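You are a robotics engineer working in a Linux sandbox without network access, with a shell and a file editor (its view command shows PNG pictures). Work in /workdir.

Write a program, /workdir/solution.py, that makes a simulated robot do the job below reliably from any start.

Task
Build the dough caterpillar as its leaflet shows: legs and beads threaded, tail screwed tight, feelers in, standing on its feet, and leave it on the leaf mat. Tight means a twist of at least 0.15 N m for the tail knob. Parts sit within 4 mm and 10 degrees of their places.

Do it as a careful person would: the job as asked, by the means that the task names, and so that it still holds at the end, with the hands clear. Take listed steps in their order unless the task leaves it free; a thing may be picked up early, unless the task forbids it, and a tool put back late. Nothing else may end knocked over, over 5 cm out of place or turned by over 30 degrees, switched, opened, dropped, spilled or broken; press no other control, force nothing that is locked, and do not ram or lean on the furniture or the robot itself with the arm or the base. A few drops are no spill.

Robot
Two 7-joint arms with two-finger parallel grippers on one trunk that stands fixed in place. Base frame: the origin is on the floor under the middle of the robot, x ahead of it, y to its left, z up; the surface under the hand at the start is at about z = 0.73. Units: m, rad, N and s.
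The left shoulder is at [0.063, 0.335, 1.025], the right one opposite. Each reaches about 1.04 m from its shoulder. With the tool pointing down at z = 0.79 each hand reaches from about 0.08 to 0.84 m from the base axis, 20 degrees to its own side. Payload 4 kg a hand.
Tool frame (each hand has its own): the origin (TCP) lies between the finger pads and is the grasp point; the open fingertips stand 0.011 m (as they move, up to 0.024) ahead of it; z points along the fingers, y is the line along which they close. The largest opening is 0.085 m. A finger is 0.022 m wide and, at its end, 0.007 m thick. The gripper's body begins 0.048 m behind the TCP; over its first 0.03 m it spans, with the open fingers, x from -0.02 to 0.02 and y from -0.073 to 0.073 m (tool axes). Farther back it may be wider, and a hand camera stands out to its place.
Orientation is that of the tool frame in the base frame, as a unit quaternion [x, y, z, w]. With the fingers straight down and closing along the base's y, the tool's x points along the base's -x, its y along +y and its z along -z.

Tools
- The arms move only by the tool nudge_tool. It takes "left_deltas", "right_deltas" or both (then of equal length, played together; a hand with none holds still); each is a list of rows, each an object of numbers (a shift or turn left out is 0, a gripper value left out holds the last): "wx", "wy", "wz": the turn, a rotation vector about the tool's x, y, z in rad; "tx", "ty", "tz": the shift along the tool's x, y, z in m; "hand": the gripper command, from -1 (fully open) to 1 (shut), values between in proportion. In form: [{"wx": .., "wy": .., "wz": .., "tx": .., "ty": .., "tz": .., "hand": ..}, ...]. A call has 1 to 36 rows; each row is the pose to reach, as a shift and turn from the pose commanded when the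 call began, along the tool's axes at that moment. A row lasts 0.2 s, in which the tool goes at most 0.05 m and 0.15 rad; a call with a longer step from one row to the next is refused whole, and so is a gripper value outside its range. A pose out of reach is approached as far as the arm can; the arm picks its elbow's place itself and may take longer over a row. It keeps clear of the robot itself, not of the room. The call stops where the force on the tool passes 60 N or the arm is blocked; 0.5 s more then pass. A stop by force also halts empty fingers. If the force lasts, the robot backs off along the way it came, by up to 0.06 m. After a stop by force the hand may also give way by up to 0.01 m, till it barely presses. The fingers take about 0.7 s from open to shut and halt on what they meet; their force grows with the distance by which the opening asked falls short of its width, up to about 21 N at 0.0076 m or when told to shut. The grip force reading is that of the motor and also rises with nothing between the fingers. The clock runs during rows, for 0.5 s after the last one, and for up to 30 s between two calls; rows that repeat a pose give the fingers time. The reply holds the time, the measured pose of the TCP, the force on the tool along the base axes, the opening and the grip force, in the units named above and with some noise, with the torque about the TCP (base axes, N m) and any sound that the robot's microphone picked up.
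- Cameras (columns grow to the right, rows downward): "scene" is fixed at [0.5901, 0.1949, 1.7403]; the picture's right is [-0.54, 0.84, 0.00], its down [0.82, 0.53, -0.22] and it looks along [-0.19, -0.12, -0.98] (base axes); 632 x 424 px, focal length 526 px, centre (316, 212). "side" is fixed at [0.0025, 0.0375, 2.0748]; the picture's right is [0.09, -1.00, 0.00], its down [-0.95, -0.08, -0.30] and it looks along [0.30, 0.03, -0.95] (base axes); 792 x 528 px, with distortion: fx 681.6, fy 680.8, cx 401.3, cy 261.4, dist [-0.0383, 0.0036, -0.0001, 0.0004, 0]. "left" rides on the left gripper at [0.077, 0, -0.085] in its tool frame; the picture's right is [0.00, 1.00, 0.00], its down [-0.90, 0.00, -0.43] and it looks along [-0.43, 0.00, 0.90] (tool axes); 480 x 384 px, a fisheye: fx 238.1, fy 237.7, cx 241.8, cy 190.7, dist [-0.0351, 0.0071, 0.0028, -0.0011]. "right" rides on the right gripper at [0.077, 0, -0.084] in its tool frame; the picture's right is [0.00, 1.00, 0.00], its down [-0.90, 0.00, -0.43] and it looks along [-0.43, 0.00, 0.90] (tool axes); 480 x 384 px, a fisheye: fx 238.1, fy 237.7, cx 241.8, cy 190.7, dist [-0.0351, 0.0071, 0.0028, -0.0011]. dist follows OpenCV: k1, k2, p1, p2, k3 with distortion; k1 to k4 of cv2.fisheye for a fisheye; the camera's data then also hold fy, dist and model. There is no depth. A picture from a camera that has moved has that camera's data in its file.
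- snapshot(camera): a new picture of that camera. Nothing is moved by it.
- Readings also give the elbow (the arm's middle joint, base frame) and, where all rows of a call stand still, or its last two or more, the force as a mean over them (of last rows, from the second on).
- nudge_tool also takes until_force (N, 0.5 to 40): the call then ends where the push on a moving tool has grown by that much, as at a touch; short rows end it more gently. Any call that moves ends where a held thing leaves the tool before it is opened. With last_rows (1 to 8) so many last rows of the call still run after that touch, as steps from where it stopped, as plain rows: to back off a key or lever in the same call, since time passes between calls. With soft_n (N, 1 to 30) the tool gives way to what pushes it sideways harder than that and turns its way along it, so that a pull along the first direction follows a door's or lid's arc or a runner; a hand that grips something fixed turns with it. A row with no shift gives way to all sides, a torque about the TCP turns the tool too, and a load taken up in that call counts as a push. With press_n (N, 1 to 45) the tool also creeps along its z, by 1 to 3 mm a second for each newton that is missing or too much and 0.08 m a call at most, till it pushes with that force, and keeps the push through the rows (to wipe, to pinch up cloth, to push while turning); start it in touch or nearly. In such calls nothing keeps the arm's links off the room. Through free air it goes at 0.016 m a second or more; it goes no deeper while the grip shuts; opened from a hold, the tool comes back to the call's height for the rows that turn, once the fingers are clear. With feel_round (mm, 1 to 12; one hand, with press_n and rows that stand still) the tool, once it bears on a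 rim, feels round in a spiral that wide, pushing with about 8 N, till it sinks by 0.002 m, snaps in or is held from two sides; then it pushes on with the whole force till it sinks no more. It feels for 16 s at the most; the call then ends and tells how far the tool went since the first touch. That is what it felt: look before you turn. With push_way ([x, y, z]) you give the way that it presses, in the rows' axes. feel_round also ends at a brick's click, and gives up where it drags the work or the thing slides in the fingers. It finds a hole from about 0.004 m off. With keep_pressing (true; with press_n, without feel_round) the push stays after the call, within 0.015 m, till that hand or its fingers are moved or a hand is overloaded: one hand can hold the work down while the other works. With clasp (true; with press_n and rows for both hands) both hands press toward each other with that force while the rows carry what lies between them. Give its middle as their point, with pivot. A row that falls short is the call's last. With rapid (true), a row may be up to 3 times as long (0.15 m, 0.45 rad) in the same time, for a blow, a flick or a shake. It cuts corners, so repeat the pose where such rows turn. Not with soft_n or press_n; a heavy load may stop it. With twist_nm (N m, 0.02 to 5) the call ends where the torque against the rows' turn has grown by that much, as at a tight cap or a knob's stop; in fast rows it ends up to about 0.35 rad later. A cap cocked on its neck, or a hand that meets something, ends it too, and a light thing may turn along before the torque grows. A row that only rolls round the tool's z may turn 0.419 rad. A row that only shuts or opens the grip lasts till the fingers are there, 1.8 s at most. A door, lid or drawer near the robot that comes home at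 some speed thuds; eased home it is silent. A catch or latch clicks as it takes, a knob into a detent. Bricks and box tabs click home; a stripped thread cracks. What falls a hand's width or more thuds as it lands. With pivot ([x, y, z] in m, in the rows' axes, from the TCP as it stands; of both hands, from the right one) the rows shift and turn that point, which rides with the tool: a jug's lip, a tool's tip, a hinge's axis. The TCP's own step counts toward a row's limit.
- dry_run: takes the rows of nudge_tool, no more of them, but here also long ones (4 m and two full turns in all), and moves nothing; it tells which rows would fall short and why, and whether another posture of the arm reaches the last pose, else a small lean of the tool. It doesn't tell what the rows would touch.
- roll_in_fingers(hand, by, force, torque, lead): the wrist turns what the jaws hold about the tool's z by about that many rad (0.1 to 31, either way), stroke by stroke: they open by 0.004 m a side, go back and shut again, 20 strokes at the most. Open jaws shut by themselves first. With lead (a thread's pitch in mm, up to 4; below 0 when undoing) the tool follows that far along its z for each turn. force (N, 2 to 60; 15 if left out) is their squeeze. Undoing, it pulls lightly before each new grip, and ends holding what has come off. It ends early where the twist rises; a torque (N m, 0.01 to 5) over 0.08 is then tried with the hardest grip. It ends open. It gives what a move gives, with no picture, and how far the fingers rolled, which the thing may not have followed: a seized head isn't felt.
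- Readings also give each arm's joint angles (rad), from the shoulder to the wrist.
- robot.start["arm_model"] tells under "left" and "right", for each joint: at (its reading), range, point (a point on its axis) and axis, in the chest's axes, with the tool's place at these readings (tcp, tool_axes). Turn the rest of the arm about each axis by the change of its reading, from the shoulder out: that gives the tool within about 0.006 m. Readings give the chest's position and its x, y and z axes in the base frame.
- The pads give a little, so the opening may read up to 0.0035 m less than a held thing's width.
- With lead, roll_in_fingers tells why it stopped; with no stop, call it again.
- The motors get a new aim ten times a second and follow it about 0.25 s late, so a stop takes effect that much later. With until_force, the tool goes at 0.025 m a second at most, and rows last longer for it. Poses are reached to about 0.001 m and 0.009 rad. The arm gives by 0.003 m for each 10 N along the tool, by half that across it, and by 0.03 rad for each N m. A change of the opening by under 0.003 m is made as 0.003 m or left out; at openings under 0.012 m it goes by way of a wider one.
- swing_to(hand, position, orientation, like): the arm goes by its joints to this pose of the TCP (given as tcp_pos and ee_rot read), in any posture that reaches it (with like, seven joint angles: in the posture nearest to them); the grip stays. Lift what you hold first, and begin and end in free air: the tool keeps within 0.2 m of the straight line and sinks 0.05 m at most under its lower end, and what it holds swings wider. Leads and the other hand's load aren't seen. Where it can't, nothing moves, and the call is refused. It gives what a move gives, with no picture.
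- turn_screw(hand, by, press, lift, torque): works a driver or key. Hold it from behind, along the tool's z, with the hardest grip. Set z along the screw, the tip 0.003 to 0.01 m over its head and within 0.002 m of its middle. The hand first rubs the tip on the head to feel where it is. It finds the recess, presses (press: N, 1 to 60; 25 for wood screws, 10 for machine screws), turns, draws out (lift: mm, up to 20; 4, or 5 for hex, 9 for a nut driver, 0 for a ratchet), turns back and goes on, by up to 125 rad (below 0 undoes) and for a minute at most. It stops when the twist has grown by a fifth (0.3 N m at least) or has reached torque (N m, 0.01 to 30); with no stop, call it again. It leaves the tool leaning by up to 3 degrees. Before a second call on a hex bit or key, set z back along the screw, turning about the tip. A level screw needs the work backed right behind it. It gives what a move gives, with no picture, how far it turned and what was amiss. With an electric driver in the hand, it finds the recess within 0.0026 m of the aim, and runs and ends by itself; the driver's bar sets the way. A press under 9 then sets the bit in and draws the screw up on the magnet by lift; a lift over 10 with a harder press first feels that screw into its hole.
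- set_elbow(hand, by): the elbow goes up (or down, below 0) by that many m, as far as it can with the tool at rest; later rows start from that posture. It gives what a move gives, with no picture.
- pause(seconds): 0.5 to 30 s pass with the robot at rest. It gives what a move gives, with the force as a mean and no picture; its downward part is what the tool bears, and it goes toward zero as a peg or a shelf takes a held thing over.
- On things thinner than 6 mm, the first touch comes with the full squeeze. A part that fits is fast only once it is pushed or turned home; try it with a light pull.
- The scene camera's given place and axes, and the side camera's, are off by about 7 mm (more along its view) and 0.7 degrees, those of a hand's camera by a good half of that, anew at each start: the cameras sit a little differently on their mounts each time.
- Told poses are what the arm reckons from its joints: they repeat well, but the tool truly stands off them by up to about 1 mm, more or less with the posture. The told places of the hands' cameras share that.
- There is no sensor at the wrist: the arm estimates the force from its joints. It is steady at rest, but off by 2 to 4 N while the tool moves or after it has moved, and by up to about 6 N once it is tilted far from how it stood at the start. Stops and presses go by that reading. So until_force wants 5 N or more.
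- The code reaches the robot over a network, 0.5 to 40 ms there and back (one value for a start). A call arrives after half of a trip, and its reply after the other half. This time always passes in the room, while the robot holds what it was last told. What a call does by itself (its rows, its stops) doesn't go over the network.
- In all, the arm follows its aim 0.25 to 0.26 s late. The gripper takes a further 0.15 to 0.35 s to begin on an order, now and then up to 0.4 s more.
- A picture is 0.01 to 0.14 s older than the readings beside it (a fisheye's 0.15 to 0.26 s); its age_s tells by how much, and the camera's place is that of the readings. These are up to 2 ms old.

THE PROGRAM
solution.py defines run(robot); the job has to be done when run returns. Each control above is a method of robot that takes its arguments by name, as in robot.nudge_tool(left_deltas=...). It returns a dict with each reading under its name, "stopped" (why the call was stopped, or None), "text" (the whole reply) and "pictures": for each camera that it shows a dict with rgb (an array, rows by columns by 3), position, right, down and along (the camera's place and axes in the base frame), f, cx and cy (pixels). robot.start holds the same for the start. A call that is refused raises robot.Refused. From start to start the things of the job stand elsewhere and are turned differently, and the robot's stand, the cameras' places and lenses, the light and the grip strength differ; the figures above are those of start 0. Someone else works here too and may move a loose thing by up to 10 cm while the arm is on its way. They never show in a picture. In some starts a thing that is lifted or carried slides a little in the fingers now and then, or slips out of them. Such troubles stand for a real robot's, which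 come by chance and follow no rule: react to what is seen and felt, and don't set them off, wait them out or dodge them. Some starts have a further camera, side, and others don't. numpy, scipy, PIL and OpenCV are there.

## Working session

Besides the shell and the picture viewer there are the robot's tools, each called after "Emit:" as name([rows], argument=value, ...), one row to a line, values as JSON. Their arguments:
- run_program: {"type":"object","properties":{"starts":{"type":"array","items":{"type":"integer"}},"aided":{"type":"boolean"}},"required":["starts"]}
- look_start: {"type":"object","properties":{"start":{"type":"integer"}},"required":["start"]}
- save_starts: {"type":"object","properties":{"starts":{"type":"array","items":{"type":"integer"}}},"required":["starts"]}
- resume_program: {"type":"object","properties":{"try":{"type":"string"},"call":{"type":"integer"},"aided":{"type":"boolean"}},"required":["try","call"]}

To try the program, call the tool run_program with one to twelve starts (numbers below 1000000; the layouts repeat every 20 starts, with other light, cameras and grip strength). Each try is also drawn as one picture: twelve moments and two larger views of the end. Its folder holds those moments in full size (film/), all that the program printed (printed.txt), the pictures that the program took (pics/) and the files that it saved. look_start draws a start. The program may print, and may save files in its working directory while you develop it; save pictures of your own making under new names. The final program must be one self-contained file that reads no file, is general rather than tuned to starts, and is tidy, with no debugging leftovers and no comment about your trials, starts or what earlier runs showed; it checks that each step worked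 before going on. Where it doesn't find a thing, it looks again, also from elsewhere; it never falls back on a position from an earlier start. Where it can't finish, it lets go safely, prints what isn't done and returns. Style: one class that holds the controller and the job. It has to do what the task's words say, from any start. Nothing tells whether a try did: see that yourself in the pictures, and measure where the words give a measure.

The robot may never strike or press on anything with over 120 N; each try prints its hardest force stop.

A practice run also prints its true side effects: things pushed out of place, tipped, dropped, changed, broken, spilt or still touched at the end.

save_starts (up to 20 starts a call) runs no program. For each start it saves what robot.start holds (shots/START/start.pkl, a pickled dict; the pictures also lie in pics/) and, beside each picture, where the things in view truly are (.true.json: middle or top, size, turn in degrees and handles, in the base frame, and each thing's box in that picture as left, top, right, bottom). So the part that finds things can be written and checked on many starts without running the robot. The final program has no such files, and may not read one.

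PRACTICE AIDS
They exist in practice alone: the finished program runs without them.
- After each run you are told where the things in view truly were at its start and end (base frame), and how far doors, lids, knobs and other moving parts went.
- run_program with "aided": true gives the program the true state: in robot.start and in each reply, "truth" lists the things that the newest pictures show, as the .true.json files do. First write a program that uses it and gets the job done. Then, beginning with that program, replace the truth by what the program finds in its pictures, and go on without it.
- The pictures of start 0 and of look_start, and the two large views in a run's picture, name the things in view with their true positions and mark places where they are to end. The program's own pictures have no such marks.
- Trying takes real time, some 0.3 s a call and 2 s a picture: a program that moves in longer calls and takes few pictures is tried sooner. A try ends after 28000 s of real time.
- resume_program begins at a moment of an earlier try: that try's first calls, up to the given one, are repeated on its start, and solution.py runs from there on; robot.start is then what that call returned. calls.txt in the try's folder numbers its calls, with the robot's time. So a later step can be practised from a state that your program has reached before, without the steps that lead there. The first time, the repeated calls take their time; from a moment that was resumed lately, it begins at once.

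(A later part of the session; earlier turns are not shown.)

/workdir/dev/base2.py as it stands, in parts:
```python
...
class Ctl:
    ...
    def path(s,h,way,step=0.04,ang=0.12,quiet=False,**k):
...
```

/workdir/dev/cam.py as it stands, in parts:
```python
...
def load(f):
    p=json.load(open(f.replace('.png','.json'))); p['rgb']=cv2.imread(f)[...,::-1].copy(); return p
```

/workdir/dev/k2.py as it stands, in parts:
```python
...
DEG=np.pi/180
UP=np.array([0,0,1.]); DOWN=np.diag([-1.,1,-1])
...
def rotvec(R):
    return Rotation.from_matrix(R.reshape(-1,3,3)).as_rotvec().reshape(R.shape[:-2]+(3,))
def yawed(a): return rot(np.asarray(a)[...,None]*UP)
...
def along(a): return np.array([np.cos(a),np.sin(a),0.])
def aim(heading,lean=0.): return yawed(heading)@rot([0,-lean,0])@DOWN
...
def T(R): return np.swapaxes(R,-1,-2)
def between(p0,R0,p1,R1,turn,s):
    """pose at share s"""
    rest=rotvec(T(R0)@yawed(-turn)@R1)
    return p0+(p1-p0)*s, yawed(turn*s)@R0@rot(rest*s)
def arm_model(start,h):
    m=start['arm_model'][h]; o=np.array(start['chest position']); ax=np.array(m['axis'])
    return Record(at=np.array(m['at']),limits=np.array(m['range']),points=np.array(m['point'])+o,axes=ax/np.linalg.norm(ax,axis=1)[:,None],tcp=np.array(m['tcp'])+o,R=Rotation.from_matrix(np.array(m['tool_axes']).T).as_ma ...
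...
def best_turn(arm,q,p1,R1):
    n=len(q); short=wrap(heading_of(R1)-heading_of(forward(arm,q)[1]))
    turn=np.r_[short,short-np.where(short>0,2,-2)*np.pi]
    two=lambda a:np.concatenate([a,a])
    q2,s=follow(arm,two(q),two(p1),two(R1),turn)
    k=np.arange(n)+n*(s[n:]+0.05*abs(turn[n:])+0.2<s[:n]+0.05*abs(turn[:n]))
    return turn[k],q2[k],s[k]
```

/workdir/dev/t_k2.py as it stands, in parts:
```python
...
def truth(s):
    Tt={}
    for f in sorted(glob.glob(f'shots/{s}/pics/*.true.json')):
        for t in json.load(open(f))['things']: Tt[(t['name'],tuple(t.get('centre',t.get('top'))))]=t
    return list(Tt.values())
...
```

```bash
cd /workdir; python3 - <<'E'
import sys; sys.path.insert(0,'dev')
from t_k2 import *
for s in range(20):
    T_=truth(s); st=pickle.load(open(f'shots/{s}/start.pkl','rb'))
    print(s,[t['top'] for t in T_ if t['name']=='leaf mat'],set(t['foot_top_z'][0] for t in T_ if t['name'] in('dough bead','leg piece')),st['chest position'],st['left_tcp_pos'],st['right_tcp_pos'],list(st['pictures']))
E
```

```text
0 [[0.535, 0.04, 0.732]] {0.73} [-0.0001, -0.0, 1.0247] [0.4801, 0.4035, 1.0417] [0.376, -0.004, 1.014] ['scene', 'right', 'left', 'side']
1 [[0.535, 0.04, 0.732]] {0.73} [-0.0, -0.0001, 1.0248] [0.3806, 0.3886, 1.0359] [0.3753, -0.0167, 1.0456] ['scene', 'right', 'left', 'side']
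2 [[0.535, 0.04, 0.732]] {0.73} [0.0001, -0.0001, 1.0248] [0.3892, 0.3792, 1.064] [0.3761, 0.0143, 1.0562] ['scene', 'right', 'left', 'side']
3 [[0.535, 0.04, 0.732]] {0.73} [-0.0, -0.0001, 1.0249] [0.3767, 0.3919, 1.0016] [0.3763, -0.0052, 0.9987] ['scene', 'right', 'left', 'side']
4 [[0.535, 0.04, 0.732]] {0.73} [-0.0002, -0.0002, 1.0248] [0.4866, 0.3957, 0.9835] [0.4582, -0.0407, 0.9692] ['scene', 'right', 'left', 'side']
5 [[0.535, 0.04, 0.732]] {0.73} [-0.0002, -0.0002, 1.025] [0.3142, 0.3353, 0.9619] [0.4577, -0.0425, 0.9982] ['scene', 'right', 'left', 'side']
6 [[0.535, 0.04, 0.732]] {0.73} [0.0002, -0.0, 1.0249] [0.3285, 0.3221, 1.0675] [0.3752, -0.0081, 1.0674] ['scene', 'right', 'left', 'side']
7 [[0.535, 0.04, 0.732]] {0.73} [-0.0001, -0.0002, 1.025] [0.3003, 0.3473, 1.0601] [0.3756, -0.023, 1.0495] ['scene', 'right', 'left', 'side']
8 [[0.535, 0.04, 0.732]] {0.73} [0.0001, -0.0001, 1.0249] [0.3697, 0.3986, 1.0072] [0.3764, 0.0079, 1.0087] ['scene', 'right', 'left', 'side']
9 [[0.535, 0.04, 0.732]] {0.73} [0.0001, 0.0001, 1.0248] [0.3847, 0.3843, 1.0612] [0.4589, -0.0352, 0.9664] ['scene', 'right', 'left', 'side']
10 [[0.535, 0.04, 0.732]] {0.73} [-0.0001, 0.0, 1.0249] [0.3332, 0.3177, 0.9899] [0.3745, 0.0252, 1.016] ['scene', 'right', 'left', 'side']
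11 [[0.535, 0.04, 0.732]] {0.73} [-0.0001, -0.0, 1.025] [0.4765, 0.4075, 0.9957] [0.3762, 0.0031, 0.9977] ['scene', 'right', 'left', 'side']
12 [[0.535, 0.04, 0.732]] {0.73} [-0.0, -0.0001, 1.0247] [0.413, 0.3531, 0.9836] [0.376, -0.0148, 1.0376] ['scene', 'right', 'left', 'side']
13 [[0.535, 0.04, 0.732]] {0.73} [-0.0001, -0.0001, 1.0251] [0.5478, 0.4211, 0.9962] [0.3762, -0.0087, 1.072] ['scene', 'right', 'left', 'side']
14 [[0.535, 0.04, 0.732]] {0.73} [-0.0001, 0.0001, 1.0248] [0.4797, 0.4037, 1.0048] [0.4583, -0.0355, 0.9932] ['scene', 'right', 'left', 'side']
15 [[0.535, 0.04, 0.732]] {0.73} [0.0, 0.0001, 1.0249] [0.4505, 0.4169, 1.0718] [0.3747, 0.0325, 0.9814] ['scene', 'right', 'left', 'side']
16 [[0.535, 0.04, 0.732]] {0.73} [0.0, 0.0, 1.0247] [0.3817, 0.3876, 1.0126] [0.3764, -0.0126, 1.0011] ['scene', 'right', 'left', 'side']
17 [[0.535, 0.04, 0.732]] {0.73} [0.0001, -0.0, 1.0247] [0.3483, 0.4168, 0.9745] [0.376, 0.0114, 0.9665] ['scene', 'right', 'left', 'side']
18 [[0.535, 0.04, 0.732]] {0.73} [0.0, 0.0, 1.0248] [0.4399, 0.4162, 1.0213] [0.3763, 0.0006, 1.0127] ['scene', 'right', 'left', 'side']
19 [[0.535, 0.04, 0.732]] {0.73} [0.0, -0.0001, 1.0248] [0.4837, 0.3987, 1.0667] [0.3758, -0.0218, 1.0004] ['scene', 'right', 'left', 'side']
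```

```bash
cd /workdir; grep -h "^right to\|^left to" runs/006_start0/printed.txt runs/007_start0/printed.txt | cut -c1-95 | head -70; grep -h "^right to" runs/008_start0/printed.txt | cut -c1-95 | tail -30
```

```text
left to [0.36 0.33 1.08] err [0.1 0.  0. ] [ 0.11 -0.46  0.11] J [1.346, 0.532, 2.042, 1.805, -
right to [ 0.42 -0.12  0.9 ] err [ 0.2 -0.7 -0.3] [0.   0.11 0.23] J [0.52, 0.426, -0.005, 1.82
right to [ 0.42 -0.2   0.85] err [-0.4  0.6  0.1] [ 0.23  0.11 -0.23] J [0.354, 0.452, 0.016, 2
right to [ 0.42 -0.12  0.83] err [-0.2 -0.1 -0.2] [ 0.04 -0.11  0.03] J [0.127, 0.632, -0.581, 
right to [ 0.45 -0.14  0.9 ] err [-1.7  0.5  0.2] [ 0.32 -0.   -0.4 ] J [-0.171, 1.504, -2.079,
right to [ 0.45 -0.14  0.9 ] err [-1.8  0.6  0.2] [  0.13   0.11 -80.4 ] J [-0.169, 1.504, -2.0
right to [ 0.55 -0.16  0.88] err [-102.3   20.3   19.7] [  0.46  -0.13 -30.  ] J [-0.173, 1.504
right to [ 0.55 -0.16  0.88] err [ 0.5 -0.1  0.6] [-0.04  0.04 -0.18] J [-0.559, 1.634, -2.033,
right to [ 0.55 -0.16  0.95] err [ 0.3  0.  -0.4] [0.37 0.17 0.11] J [-0.454, 1.457, -2.012, 2.
right to [ 0.42 -0.05  0.9 ] err [ 0.3  0.2 -0.9] [-0.33 -0.3   0.06] J [-0.049, 1.276, -1.834,
right to [0.42 0.05 0.85] err [ 0.2  0.2 -0.9] [-0.3   0.29 -0.15] J [0.213, 1.388, -1.696, 1.4
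right to [0.42 0.05 0.95] err [-1.1  0.2  1.3] [ 0.04 -0.08  0.23] J [0.246, 1.236, -1.621, 1.0
right to [ 0.356 -0.029  1.   ] err [0.8 0.  0. ] [-0.23 -0.34  0.  ] J [0.009, 0.915, -1.67, 1
right to [ 0.356 -0.029  0.79 ] err [-1.1  0.9 -0.1] [ 0.11  0.34 -0.  ] J [0.063, 1.211, -1.39
right to [ 0.356 -0.029  0.76 ] err [-0.2  0.  -0.1] [-0.11  0.23  0.  ] J [0.072, 1.253, -1.33
right to [ 0.356 -0.029  1.05 ] err [-1.4  0.2  0.1] [ 0.23 -0.23 -0.11] J [0.014, 0.859, -1.71
right to [ 0.524 -0.005  1.05 ] err [ 0.4  0.3 -1.4] [-0.23 -0.1   0.16] J [0.185, 0.972, -1.45
right to [ 0.524 -0.005  1.033] err [-0.1 -0.6  0.2] [0.12 0.11 0.16] J [0.161, 0.986, -1.456, 
right to [ 0.524 -0.005  0.957] err [-0.7  0.2 -0.4] [0.01 0.11 0.27] J [0.106, 1.079, -1.447, 
right to [ 0.524 -0.005  1.06 ] err [ 0.   0.5 -0.4] [0.12 0.11 0.16] J [0.197, 0.939, -1.4, 0.
right to [ 0.36 -0.3   1.08] err [-0.9  0.   0.8] [-0.11 -0.46 -0.23] J [-0.927, 0.803, -2.056,
right to [ 0.504 -0.218  1.   ] err [-0.8  0.2 -1.1] [-0.11  0.34  0.23] J [-0.463, 0.967, -1.6
right to [ 0.504 -0.218  0.79 ] err [-0.1 -0.3  0.1] [0.   0.   0.11] J [-0.447, 1.251, -1.4, 1
right to [ 0.504 -0.218  0.76 ] err [0.3 0.2 0.2] [-0.11  0.34 -0.23] J [-0.436, 1.292, -1.349,
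right to [ 0.504 -0.218  1.05 ] err [-1.2  1.   0.1] [ 0.23 -0.34  0.23] J [-0.454, 0.899, -1.6
right to [ 0.524 -0.005  1.05 ] err [ 0.5 -0.2 -2.1] [-0.44  0.37  0.16] J [0.19, 0.958, -1.41,
right to [ 0.524 -0.005  1.033] err [ 0.3 -0.1  0. ] [ 0.1  -0.35 -0.31] J [0.162, 0.965, -1.41
right to [ 0.524 -0.005  0.957] err [ 0.2 -0.4 -0.9] [ 0.23 -0.01 -0.07] J [0.106, 1.051, -1.39
right to [ 0.524 -0.005  1.06 ] err [-0.7  0.2  0.2] [ 0.23 -0.01 -0.07] J [0.19, 0.942, -1.415
right to [ 0.36 -0.3   1.08] err [1.6 0.5 1.2] [-0.34 -0.11  0.11] J [-0.922, 0.789, -2.033, 1.
right to [ 0.379 -0.119  1.   ] err [-0.5 -0.5 -0.2] [0.11 0.   0.  ] J [-0.314, 0.759, -1.602,
right to [ 0.379 -0.119  0.79 ] err [-1.1 -0.6  0.2] [-0.    0.11  0.11] J [-0.162, 1.038, -1.2
right to [ 0.379 -0.119  0.76 ] err [ 0.4 -0.2 -0.1] [0.11 0.11 0.11] J [-0.134, 1.086, -1.176,
right to [ 0.379 -0.119  1.05 ] err [1.1 0.6 0.1] [0.34 0.11 0.23] J [-0.321, 0.716, -1.656, 1.
right to [ 0.524 -0.005  1.05 ] err [-44.5 -36.3  -0.9] [-0.08  0.69  2.1 ] J [0.035, 0.846, -1
right to [ 0.524 -0.005  1.033] err [ 0.3  0.3 -0.5] [-0.23  0.01  0.16] J [0.176, 0.927, -1.30
right to [ 0.524 -0.005  0.957] err [-0.1 -0.2 -0.1] [ 0.23  0.1  -0.19] J [0.117, 0.998, -1.29
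right to [ 0.524 -0.005  1.06 ] err [-0.5  0.2  0.5] [-0.01 -0.23 -0.07] J [0.202, 0.902, -1.31
right to [ 0.36 -0.3   1.08] err [1.1 1.4 1. ] [-0.34  0.    0.23] J [-0.972, 0.723, -1.979, 1.
left to [0.5  0.15 0.9 ] err [-0.4  0.3  0.1] [ 0.15 -0.2   0.1 ] J [0.567, 0.59, 0.829, 2.087,
left to [0.5  0.06 0.79] err [0.3 0.3 0.2] [-0.06  0.28 -0.22] J [0.476, 0.99, 0.545, 2.168, -1
left to [0.5218 0.0012 0.7616] err [-0.4 -1.1 -1.2] [0.09 0.05 0.18] J [0.583, 1.061, 0.482, 2.
right to [ 0.379 -0.119  0.8  ] err [ 0.5 -0.2  0.4] [0.23 0.   0.11] J [-0.171, 1.021, -1.262,
right to [ 0.379 -0.119  0.9  ] err [ 0.2  1.4 -0.4] [0.   0.23 0.11] J [-0.248, 0.88, -1.449, 
right to [ 0.379 -0.119  1.05 ] err [ 0.3 -0.1  0.2] [0.23 0.11 0.  ] J [-0.323, 0.709, -1.651,
right to [ 0.4152 -0.0905  1.05  ] err [-0.1 -0.2 -1. ] [-0.46  0.    0.11] J [-0.18, 0.754, -1
right to [ 0.4515 -0.062   1.05  ] err [-0.1 -0.2 -0.4] [0.11 0.23 0.23] J [-0.063, 0.806, -1.4
right to [ 0.4878 -0.0335  1.05  ] err [ 0.3  0.1 -0.3] [-0.23 -0.11 -0.34] J [0.065, 0.859, -1
right to [ 0.524 -0.005  1.05 ] err [-0.2 -0.4  1.3] [0.34 0.   0.11] J [0.185, 0.916, -1.328, 
right to [ 0.4515 -0.062   1.05  ] err [-0.6  0.1  0.8] [-0.11 -0.23  0.  ] J [-0.061, 0.798, -
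right to [ 0.379 -0.119  1.05 ] err [ 0.5  0.2 -0.2] [-0.23  0.    0.  ] J [-0.316, 0.7, -1.635
right to [ 0.524 -0.005  1.05 ] err [-0.2 -0.2 -0.2] [0. 0. 0.] J [0.185, 0.923, -1.339, 0.911,
right to [ 0.379 -0.119  1.05 ] err [ 0.8  0.5 -0.2] [0.   0.   0.11] J [-0.319, 0.7, -1.637, 1
right to [ 0.5186 -0.003   0.9732] err [-6.980e+01 -1.000e-01 -1.021e+02] [0. 0. 0.] J [0.394, 
right to [ 0.5186 -0.003   0.8482] err [-60.8  -0.8  18.7] [0. 0. 0.] J [0.319, 1.312, -1.546, 
right to [0.3873 0.0219 0.9269] err [ 11.   -3.9 -51.3] [ 0.04 -0.23  0.15] J [0.459, 1.155, -1
right to [ 0.3196 -0.2245  0.9145] err [ 78.4 241.  -38.9] [-48.25  11.09 156.98] J [0.454, 1.1
right to [ 0.3196 -0.2245  0.7945] err [11.6 35.5 11.6] [-0.13  0.5  -0.07] J [0.267, 1.339, -1
right to [ 0.3196 -0.2245  0.7545] err [11.6 34.7 47.5] [ 0.02 -0.01 -0.46] J [0.267, 1.368, -1
right to [ 0.3196 -0.2245  0.8145] err [ 11.4  33.3 -12.5] [-0.26  0.38 -0.12] J [0.26, 1.367, 
right to [ 0.4465 -0.0042  1.0295] err [-2.1  0.3  1.1] [-0.02 -0.46  0.16] J [0.108, 0.831, -1
right to [ 0.5165 -0.0042  1.0275] err [-2.   1.   1.2] [-0.13 -0.22  0.16] J [0.164, 0.916, -1
right to [ 0.5165 -0.0042  1.0165] err [-1.8  0.6  1.2] [-0.13 -0.22  0.16] J [0.155, 0.923, -1
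right to [ 0.5165 -0.0042  0.9845] err [-1.5  0.3  1.3] [-0.01 -0.23  0.16] J [0.131, 0.958, -1
right to [ 0.5165 -0.0042  0.952 ] err [-1.1  0.   1.5] [-0.13 -0.22  0.16] J [0.119, 0.986, -1
right to [ 0.3965 -0.0542  1.04  ] err [-2.3 -0.5  0.8] [-0.02 -0.46  0.16] J [-0.08, 0.724, -1
right to [ 0.379 -0.119  0.92 ] err [-1.2  0.1  0.9] [ 0.16 -0.16  0.32] J [-0.23, 1.136, -1.78
right to [ 0.379 -0.119  0.8  ] err [ 0.1 -0.1  0. ] [-0.24 -0.08  0.16] J [-0.199, 1.325, -1.5
right to [ 0.379 -0.119  0.76 ] err [-0.5 -0.5  0.6] [-0.08 -0.08  0.16] J [-0.192, 1.391, -1.5
right to [ 0.379 -0.119  0.82 ] err [-0.6 -0.7  1.3] [ 0.   -0.16  0.16] J [-0.208, 1.283, -1.6
right to [ 0.454 -0.005  1.035] err [ -20.9  -30.  -175.7] [-0.16 -0.    0.16] J [-0.012, 1.262
right to [ 0.4   -0.035  1.08 ] err [  6.9   0.1 -49. ] [ 0.08 -0.24  0.  ] J [0.0, 0.942, -1.6
right to [ 0.413 -0.036  0.924] err [-0.6 -0.7 -0.5] [-0.16  0.32  0.16] J [-0.023, 1.089, -1.6
right to [ 0.413 -0.036  0.804] err [-0.9 -0.8 -0.5] [-0.08  0.24  0.16] J [-0.007, 1.258, -1.4
right to [ 0.413 -0.036  0.764] err [-1.4 -0.3 -0.7] [-0.    0.32  0.16] J [0.002, 1.321, -1.39
right to [ 0.413 -0.036  0.824] err [-0.5 -0.2  0.3] [-0.    0.16  0.08] J [-0.012, 1.229, -1.4
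right to [ 0.454 -0.005  1.035] err [-0.4  0.  -0.2] [-0.    0.32  0.08] J [0.105, 0.948, -1.56
right to [ 0.524 -0.005  1.033] err [ 0.1  0.2 -1.1] [-0.08  0.41  0.16] J [0.166, 1.0, -1.477,
right to [ 0.524 -0.005  1.022] err [ 0.1 -0.1 -0.5] [-0.16  0.32  0.16] J [0.155, 1.009, -1.47
right to [ 0.524 -0.005  0.977] err [-0.1 -0.2 -0.7] [-0.16  0.32  0.16] J [0.12, 1.051, -1.443
right to [ 0.524 -0.005  0.952] err [-0.2 -0.2 -0.9] [-0.16  0.32  0.16] J [0.106, 1.086, -1.44
right to [ 0.404 -0.055  1.04 ] err [-0.3 -0.6 -0.2] [-0.    0.16  0.16] J [-0.075, 0.85, -1.62
right to [ 0.42 -0.25  1.  ] err [-0.4 -0.5  0.2] [0.16 0.32 0.16] J [-0.654, 0.951, -1.838, 1.
```

```bash
cd /workdir; cat > dev/base3.py <<'E'
HANDS=('left','right')
def extra(r): return [l for l in r['text'].split('\n') if not l.startswith(('left_','right_','chest','t:')) and 'joints allow' not in l]
np.set_printoptions(precision=4,suppress=True,linewidth=200)
class Ctl:
    def __init__(s, robot):
        s.r=robot; s.last=robot.start; s.n=0
        if 'left_tcp_pos' not in s.last: s.last=robot.pause(seconds=0.5)
        s.arms={h:arm_model(robot.start if 'arm_model' in robot.start else ST,h) for h in HANDS}
    def pose(s,h): return np.array(s.last[h+'_tcp_pos']), Rotation.from_quat(s.last[h+'_ee_rot']).as_matrix()
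    def q(s,h): return np.array([s.last[h+'_joint angles']])
    def call(s,name,**k):
        r=getattr(s.r,name)(**k)
        if 'left_tcp_pos' in r: s.last=r
        return r
    def rows(s,h,poses):
        p0,R0=s.pose(h)
        return [dict(zip(('tx','ty','tz','wx','wy','wz'),map(float,np.r_[R0.T@(p-p0),rotvec(R0.T@R)]))) for p,R in poses]
    def move(s,h,*poses,speed=0.2,spin=0.6,quiet=False,**k):
        p,R=s.pose(h); q=s.q(h); ps=[]; st=[]
        for p1,R1 in poses:
            p1=np.array(p1,float); R1=R if R1 is None else R1
            turn,q,strain=best_turn(s.arms[h],q,p1[None],R1[None]); turn=turn[0]; st.append(round(float(strain[0]),2))
            ang=abs(turn)+np.linalg.norm(rotvec(R.T@yawed(-turn)@R1))
            n=max(1,int(np.ceil(max(np.linalg.norm(p1-p)/speed,ang/spin)/0.2)))
            ps+=[between(p,R,p1,R1,turn,i/n) for i in range(1,n+1)]
            p,R=p1,R1
        while ps:
            R0=s.pose(h)[1]; m=1
            while m<min(36,len(ps)) and np.linalg.norm(rotvec(R0.T@ps[m][1]))<2.6: m+=1
            c,ps=ps[:m],ps[m:]
            r=s.call('nudge_tool',**{h+'_deltas':s.rows(h,c)},**k)
            if r['stopped']: print('STOP',s.pose(h)[0],r[h+'_contact_force'],extra(r)); return r['stopped']
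            if 'press_n' not in k and 'soft_n' not in k and np.linalg.norm(s.pose(h)[0]-c[-1][0])>0.008: print('SHORT',extra(r),r[h+'_joint angles']); raise RuntimeError('short')
        x,Q=s.pose(h)
        if not quiet: print(h,'to',p,'err',np.round((x-p)*1000,1),np.round(rotvec(Q@R.T)/DEG,2),'strain',st,'dq',np.round(s.q(h)[0]-q[0],2),'F',r[h+'_contact_force'],extra(r))
    def exact(s,h,p,R,**k):
        st=s.move(h,(p,R),**k)
        if not st and np.linalg.norm(s.pose(h)[0]-p)>0.0004: s.move(h,(p,R),**k)
        return st
    def hand(s,h,w):
        r=s.call('nudge_tool',**{h+'_deltas':[{'hand':float(np.clip(1-2*w/0.085,-1,1))}]})
        print(h,'grip',w,'->',r[h+'_gripper_width'],r[h+'_finger_force'],extra(r)); return r
    def snap(s,cam,tag=''):
        r=s.call('snapshot',camera=cam); p=r['pictures'][cam]
        pickle.dump((p,{k:v for k,v in s.last.items() if k!='pictures'},r.get('truth')),open(f'snap_{s.n:03d}_{cam}_{tag}.pkl','wb')); s.n+=1
        s.truth=r.get('truth'); return p
    def still(s,h,tag=''):
        s.call('pause',seconds=0.5); return s.snap(h,tag)
    def near(s,xy,r=0.08):
        return [(t['name'][:6],t['centre'],t['yaw'],t['tilt']) for t in s.truth if 'tilt' in t and np.hypot(*(np.array(t['centre'][:2])-xy[:2]))<r]
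    def thing(s,name,xy):
        return min([t for t in s.truth if t['name']==name],key=lambda t:np.hypot(*(np.array(t['centre'][:2])-xy[:2])))
    def up(s,h):
        r=s.call('set_elbow',hand=h,by=0.3); print(h,'elbow',r[h+'_elbow'],r[h+'_joint angles'],extra(r))
PARK={'left':np.array([0.40,0.30,1.05]),'right':np.array([0.40,-0.28,1.05])}
E
python3 - <<'E'
import pickle
st=pickle.load(open('/workdir/shots/0/start.pkl','rb'))
open('/workdir/dev/st0.py','w').write('ST='+repr({'arm_model':st['arm_model'],'chest position':st['chest position']})+'\n')
print(st['arm_model']['left']['range'])
print({k:v for k,v in st['pictures']['left'].items() if k!='rgb'})
E
cat > dev/ex8.py <<'E'
def run(robot):
    c=Ctl(robot); A=lambda h,l=0:aim(h*DEG,l*DEG); u=lambda a:along(a*DEG)
    c.up('left'); c.up('right')
    c.move('right',(PARK['right'],A(-180))); c.up('right')
    c.move('left',(PARK['left'],A(-180))); c.up('left')
    c.still('left','park'); c.still('right','park')
    # head to the work spot
    hd=np.array([0.524,-0.005,0]); S=np.array([0.50,0.0,0])
    c.hand('left',0.04)
    c.move('left',(hd+[-0.08,0.02,1.03],A(-186))); c.still('left','headnear')
    c.exact('left',hd+1.03*UP,A(-186)); c.still('left','headover')
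    c.move('left',(hd+0.972*UP,None),speed=0.05); c.still('left','headpre'); c.hand('left',0); c.still('left','headgrip'); print(c.near(hd))
    c.move('left',(hd+0.976*UP,None),(S+0.976*UP,A(-180)),speed=0.03,spin=0.2)
    c.exact('left',S+0.9725*UP,A(-180),speed=0.01); c.hand('left',0.04)
    c.move('left',(S+1.03*UP,None),speed=0.05); c.still('left','headset'); print(c.near(S))
    c.move('left',(PARK['left'],A(-180)))
    def thread(h,P,head,t,head2,off,w,wg,zrest,half,leg):
        while True:
            R=A(head,t); R2=A(head2,t); o=yawed(head*DEG)@off; o2=yawed(head2*DEG)@off
            c.move(h,(P+o+0.14*UP,R)); c.hand(h,w+0.02); c.still(h,'high'); c.exact(h,P+o+0.04*UP,R); c.still(h,'above')
            tt=c.thing('leg piece' if leg else 'dough bead',P); print('   is',tt['centre'],tt['yaw'],tt['tilt'])
            c.exact(h,P+o,R,speed=0.05); c.still(h,'pre'); c.hand(h,wg)
            st=c.move(h,(P+o+0.05*UP,R),speed=0.1); c.still(h,'held'); print('   held',c.near(P,0.03))
            th=c.thing('caterpillar head',S); hd=np.array([*th['centre'][:2],0])
            d=-u(head2) if t else (P-hd)*[1,1,0]/np.hypot(*(P-hd)[:2])
            if not st: st=c.move(h,(hd+0.11*d+0.80*UP+o2,R2),(hd+0.10*d+0.93*UP+o2,R2),(hd+0.05*d+(1.005+half)*UP+o2,R2),speed=0.15)
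            if not st: c.still(h,'beside'); st=c.exact(h,hd+(1.003+half)*UP+o2,R2,speed=0.05)
            if not st: break
            c.move(h,([0.40,c.pose(h)[0][1],1.08],None)); c.still(h); c.still('scene'); print(c.truth)
            t_=c.thing('leg piece' if leg else 'dough bead',c.pose(h)[0]); print('again',t_)
            raise RuntimeError
        c.still(h,'over'); print('   over',c.near(hd,0.03))
        if leg:
            tt=c.thing('leg piece',hd); e=hd-(np.array(tt['centre'])-0.01*u(tt['yaw'])); e[2]=0; print('leg error',e); hd=hd+e
            c.exact(h,hd+(1.003+half)*UP+o2,R2)
        for dx,dy in [(0,0),(1,0),(-1,0),(0,1),(0,-1),(1,1),(-1,1),(1,-1),(-1,-1),(2,0),(-2,0)]:
            d=np.array([dx,dy,0])*0.001
            c.exact(h,hd+d+(1.000+half)*UP+o2,R2,quiet=True); f0=c.last[h+'_contact_force'][2]
            c.move(h,(hd+d+(0.992+half)*UP+o2,R2),speed=0.01)
            if c.last[h+'_contact_force'][2]-f0<5: break
        zend=max(zrest+0.002,0.952-off[2] if t==0 else 0)
        c.move(h,(hd+d+0.965*UP+o2,R2),speed=0.02,until_force=7); c.still(h,'on'); print('   on',c.near(hd,0.03))
        if zend<0.965: c.move(h,(hd+d+zend*UP+o2,R2),speed=0.025,until_force=7)
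        c.still(h,'low'); print('   low',c.near(hd,0.03))
        c.hand(h,w+0.015)
        p=c.pose(h)[0]
        if t: c.move(h,(p-0.075*u(head2)+0.01*UP,None),(p-0.075*u(head2)+0.06*UP,None),speed=0.1)
        else: c.move(h,(np.r_[p[:2],1.04],None),(np.r_[p[:2],1.04]+[-0.12,0.05 if h=='left' else -0.05,0],None),speed=0.1)
        c.still(h,'after'); print('   after',c.near(hd,0.03))
    def off_t(t,z): return -A(0,t)[:,2]*z
    legT=np.array([-0.006-0.006,0,0.0243+0.001-0.005])
    thread('right',np.array([0.357,0.102,0.735])-0.01*u(-11),-11,40,0,legT,0.028,0,0.779,0.005,True)
    thread('right',np.array([0.356,-0.029,0.748]),-20,40,-10,off_t(40,0.012),0.044,0.038,0.802,0.018,False)
    thread('right',np.array([0.504,-0.218,0.748]),-45,40,-10,off_t(40,0.012),0.044,0.038,0.838,0.018,False)
    thread('right',np.array([0.337,-0.226,0.735])-0.01*u(-5),-185,0,-180,np.array([0.0075,0,0.0195]),0.028,0,0.861,0.005,True)
    thread('right',np.array([0.379,-0.119,0.748]),-130,0,-130,off_t(0,0.012),0.044,0.038,0.884,0.018,False)
    c.move('right',(PARK['right'],A(-180)))
    thread('left',np.array([0.315,0.179,0.748]),120,0,120,off_t(0,0.012),0.044,0.038,0.920,0.018,False)
    thread('left',np.array([0.366,0.314,0.735])-0.01*u(188),188,0,0,np.array([-0.0075,0,0.0195]),0.028,0,0.943,0.005,True)
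    thread('left',np.array([0.44,0.284,0.748]),120,0,120,off_t(0,0.012),0.044,0.038,0.966,0.018,False)
E
cat dev/k2.py dev/st0.py dev/base3.py dev/ex8.py > solution.py
```

```text
[[-3.05433, 3.05433], [-2.19911, 2.19911], [-3.05433, 3.05433], [0.03491, 2.53073], [-3.05433, 3.05433], [-2.04204, 2.04204], [-3.05433, 3.05433]]
{'position': array([0.4036, 0.4032, 1.1264]), 'right': array([2.e-04, 1.e+00, 5.e-04]), 'down': array([ 9.016e-01, -4.000e-04,  4.325e-01]), 'along': array([ 4.325e-01,  3.000e-04, -9.016e-01]), 'f': 238.1, 'cx': 241.8, 'cy': 190.7, 'fy': 237.7, 'dist': array([-0.0351,  0.0071,  0.0028, -0.0011]), 'model': 'fisheye', 'age_s': 0.228}
```

Emit:
run_program(starts=[0], aided=true)

```text
start 0: the program ran to its end; ended at 369 s after 329 calls; force stops 0; side effects: none; picture: runs/009_start0/film.png
truly, at the start (base frame, m): leaf mat top [0.535, 0.04, 0.732], turned -90.0 degrees; caterpillar head middle [0.524, -0.005, 0.864], turned -6.0 degrees; leg piece middle [0.357, 0.102, 0.735], turned -11.0 degrees; dough bead middle [0.356, -0.029, 0.748], turned 95.0 degrees; dough bead middle [0.44, 0.284, 0.748], turned 97.0 degrees; leg piece middle [0.337, -0.226, 0.735], turned -5.0 degrees; dough bead middle [0.379, -0.119, 0.748], turned 86.0 degrees; dough bead middle [0.315, 0.179, 0.748], turned 64.0 degrees; leg piece middle [0.366, 0.314, 0.735], turned -172.0 degrees; dough bead middle [0.504, -0.218, 0.748], turned 91.0 degrees; feeler middle [0.559, 0.361, 0.765], turned 104.0 degrees; feeler middle [0.571, 0.314, 0.765], turned 104.0 degrees; tail knob middle [0.619, -0.203, 0.747], turned -69.0 degrees; feeler block middle [0.565, 0.338, 0.741], turned -76.0 degrees; door lever middle [0.088, 0.522, 1.021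], turned to -0.0 degrees (shut 0.0, open 40.0); dough caterpillar leaflet middle [0.756, 0.077, 0.863], turned -89.0 degrees
truly, at the end (base frame, m): leaf mat top [0.535, 0.04, 0.732], turned -90.0 degrees; caterpillar head middle [0.501, 0.0, 0.864], turned 0.0 degrees; leg piece middle [0.511, 0.0, 0.779], turned 0.0 degrees; dough bead middle [0.501, 0.0, 0.802], turned 105.0 degrees; dough bead middle [0.501, -0.001, 0.93], turned 100.0 degrees; leg piece middle [0.51, 0.0, 0.825], turned 0.0 degrees; dough bead middle [0.501, 0.0, 0.848], turned 91.0 degrees; dough bead middle [0.5, 0.0, 0.884], turned 67.0 degrees; leg piece middle [0.51, 0.0, 0.907], turned 0.0 degrees; dough bead middle [0.413, -0.241, 0.748], turned 92.0 degrees; feeler middle [0.559, 0.361, 0.765], turned 104.0 degrees; feeler middle [0.571, 0.314, 0.765], turned 104.0 degrees; tail knob middle [0.619, -0.203, 0.747], turned -69.0 degrees; dough star middle [0.373, -0.395, 0.739], turned -105.0 degrees; heart middle [0.467, -0.383, 0.739], turned -80.0 degrees; flower middle [0.56, -0.395, 0.739], turned -55.0 degrees
truly, parts that move: door lever turns from 0 (shut) to 40 (open) degrees: -0 at the start, -0 to -0 on the way, -0 at the end; gift box left inner wall turns from 90 (shut) to 0 (open) degrees: 0 at the start, 0 to 0 on the way, 0 at the end
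ip 0.038 -> 0.0396 3.2 []
left to [0.44  0.284 0.81 ] err [-0.8  0.6 -0.4] [-0.21 -0.14 -0.1 ] strain [0.0] dq [-0.01 -0.   -0.    0.01  0.   -0.01  0.01] F [0.5, 1.4, 0.1] []
   held [('dough ', [0.439, 0.284, 0.797], 98.0, 0)]
left to [0.4905 0.0489 1.035 ] err [ 0.1 -0.1  0.7] [ 0.1  -0.06 -0.  ] strain [0.0, 0.0, 0.0] dq [ 0. -0.  0. -0.  0.  0. -0.] F [0.7, 0.2, 0.1] []
left to [0.501 0.    1.033] err [ 0.5  0.  -0.7] [ 0.1  -0.06 -0.  ] strain [0.0] dq [ 0.  0.  0. -0. -0.  0. -0.] F [0.4, 0.7, 0.5] []
left to [0.501 0.    1.033] err [-0.5 -0.3  0.5] [ 0.1  -0.06 -0.  ] strain [0.0] dq [ 0. -0. -0.  0.  0.  0. -0.] F [0.5, 0.7, 0.2] []
   over [('caterp', [0.501, 0.0, 0.864], 0.0, 0), ('leg pi', [0.511, 0.0, 0.779], 0.0, 0), ('dough ', [0.501, 0.0, 0.802], 105.0, 0), ('dough ', [0.501, -0.001, 1.02], 98.0, 0), ('leg pi', [0.51, 0.0, 0.825], 0.0, 0), ('dough ', [0.501, 0.0, 0.848], 91.0, 0), ('dough ', [0.5, 0.0, 0.884], 67.0, 0), ('leg pi', [0.51, 0.0, 0.907], 0.0, 1)]
left to [0.501 0.    1.022] err [0.6 0.5 0.4] [-0.18  0.37  0.1 ] strain [0.0] dq [-0.01  0.   -0.   -0.   -0.01  0.    0.  ] F [-0.6, -0.5, -0.8] []
left to [0.501 0.    0.977] err [ 0.2 -0.  -0.6] [-0.26  0.02  0.1 ] strain [0.0] dq [-0.   -0.    0.    0.   -0.   -0.01  0.  ] F [-0.3, -0.1, 1.5] []
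   on [('caterp', [0.501, 0.0, 0.864], 0.0, 0), ('leg pi', [0.511, 0.0, 0.779], 0.0, 0), ('dough ', [0.501, 0.0, 0.802], 105.0, 0), ('dough ', [0.501, 0.0, 0.964], 98.0, 0), ('leg pi', [0.51, 0.0, 0.825], 0.0, 0), ('dough ', [0.501, 0.0, 0.848], 91.0, 0), ('dough ', [0.5, 0.0, 0.884], 67.0, 0), ('leg pi', [0.51, 0.0, 0.907], 0.0, 0)]
   low [('caterp', [0.501, 0.0, 0.864], 0.0, 0), ('leg pi', [0.511, 0.0, 0.779], 0.0, 0), ('dough ', [0.501, 0.0, 0.802], 105.0, 0), ('dough ', [0.501, 0.0, 0.964], 98.0, 0), ('leg pi', [0.51, 0.0, 0.825], 0.0, 0), ('dough ', [0.501, 0.0, 0.848], 91.0, 0), ('dough ', [0.5, 0.0, 0.884], 67.0, 0), ('leg pi', [0.51, 0.0, 0.907], 0.0, 0)]
left grip 0.059 -> 0.059 0.0 []
left to [0.3812 0.05   1.04  ] err [-1.   0.5 -0.7] [ 0.04 -0.16  0.  ] strain [0.0, 0.0] dq [ 0.   -0.    0.    0.01 -0.   -0.01  0.  ] F [-0.2, -1.3, -1.4] []
   after [('caterp', [0.501, 0.0, 0.864], 0.0, 0), ('leg pi', [0.511, 0.0, 0.779], 0.0, 0), ('dough ', [0.501, 0.0, 0.802], 105.0, 0), ('dough ', [0.501, -0.001, 0.93], 100.0, 0), ('leg pi', [0.51, 0.0, 0.825], 0.0, 0), ('dough ', [0.501, 0.0, 0.848], 91.0, 0), ('dough ', [0.5, 0.0, 0.884], 67.0, 0), ('leg pi', [0.51, 0.0, 0.907], 0.0, 0)]
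```

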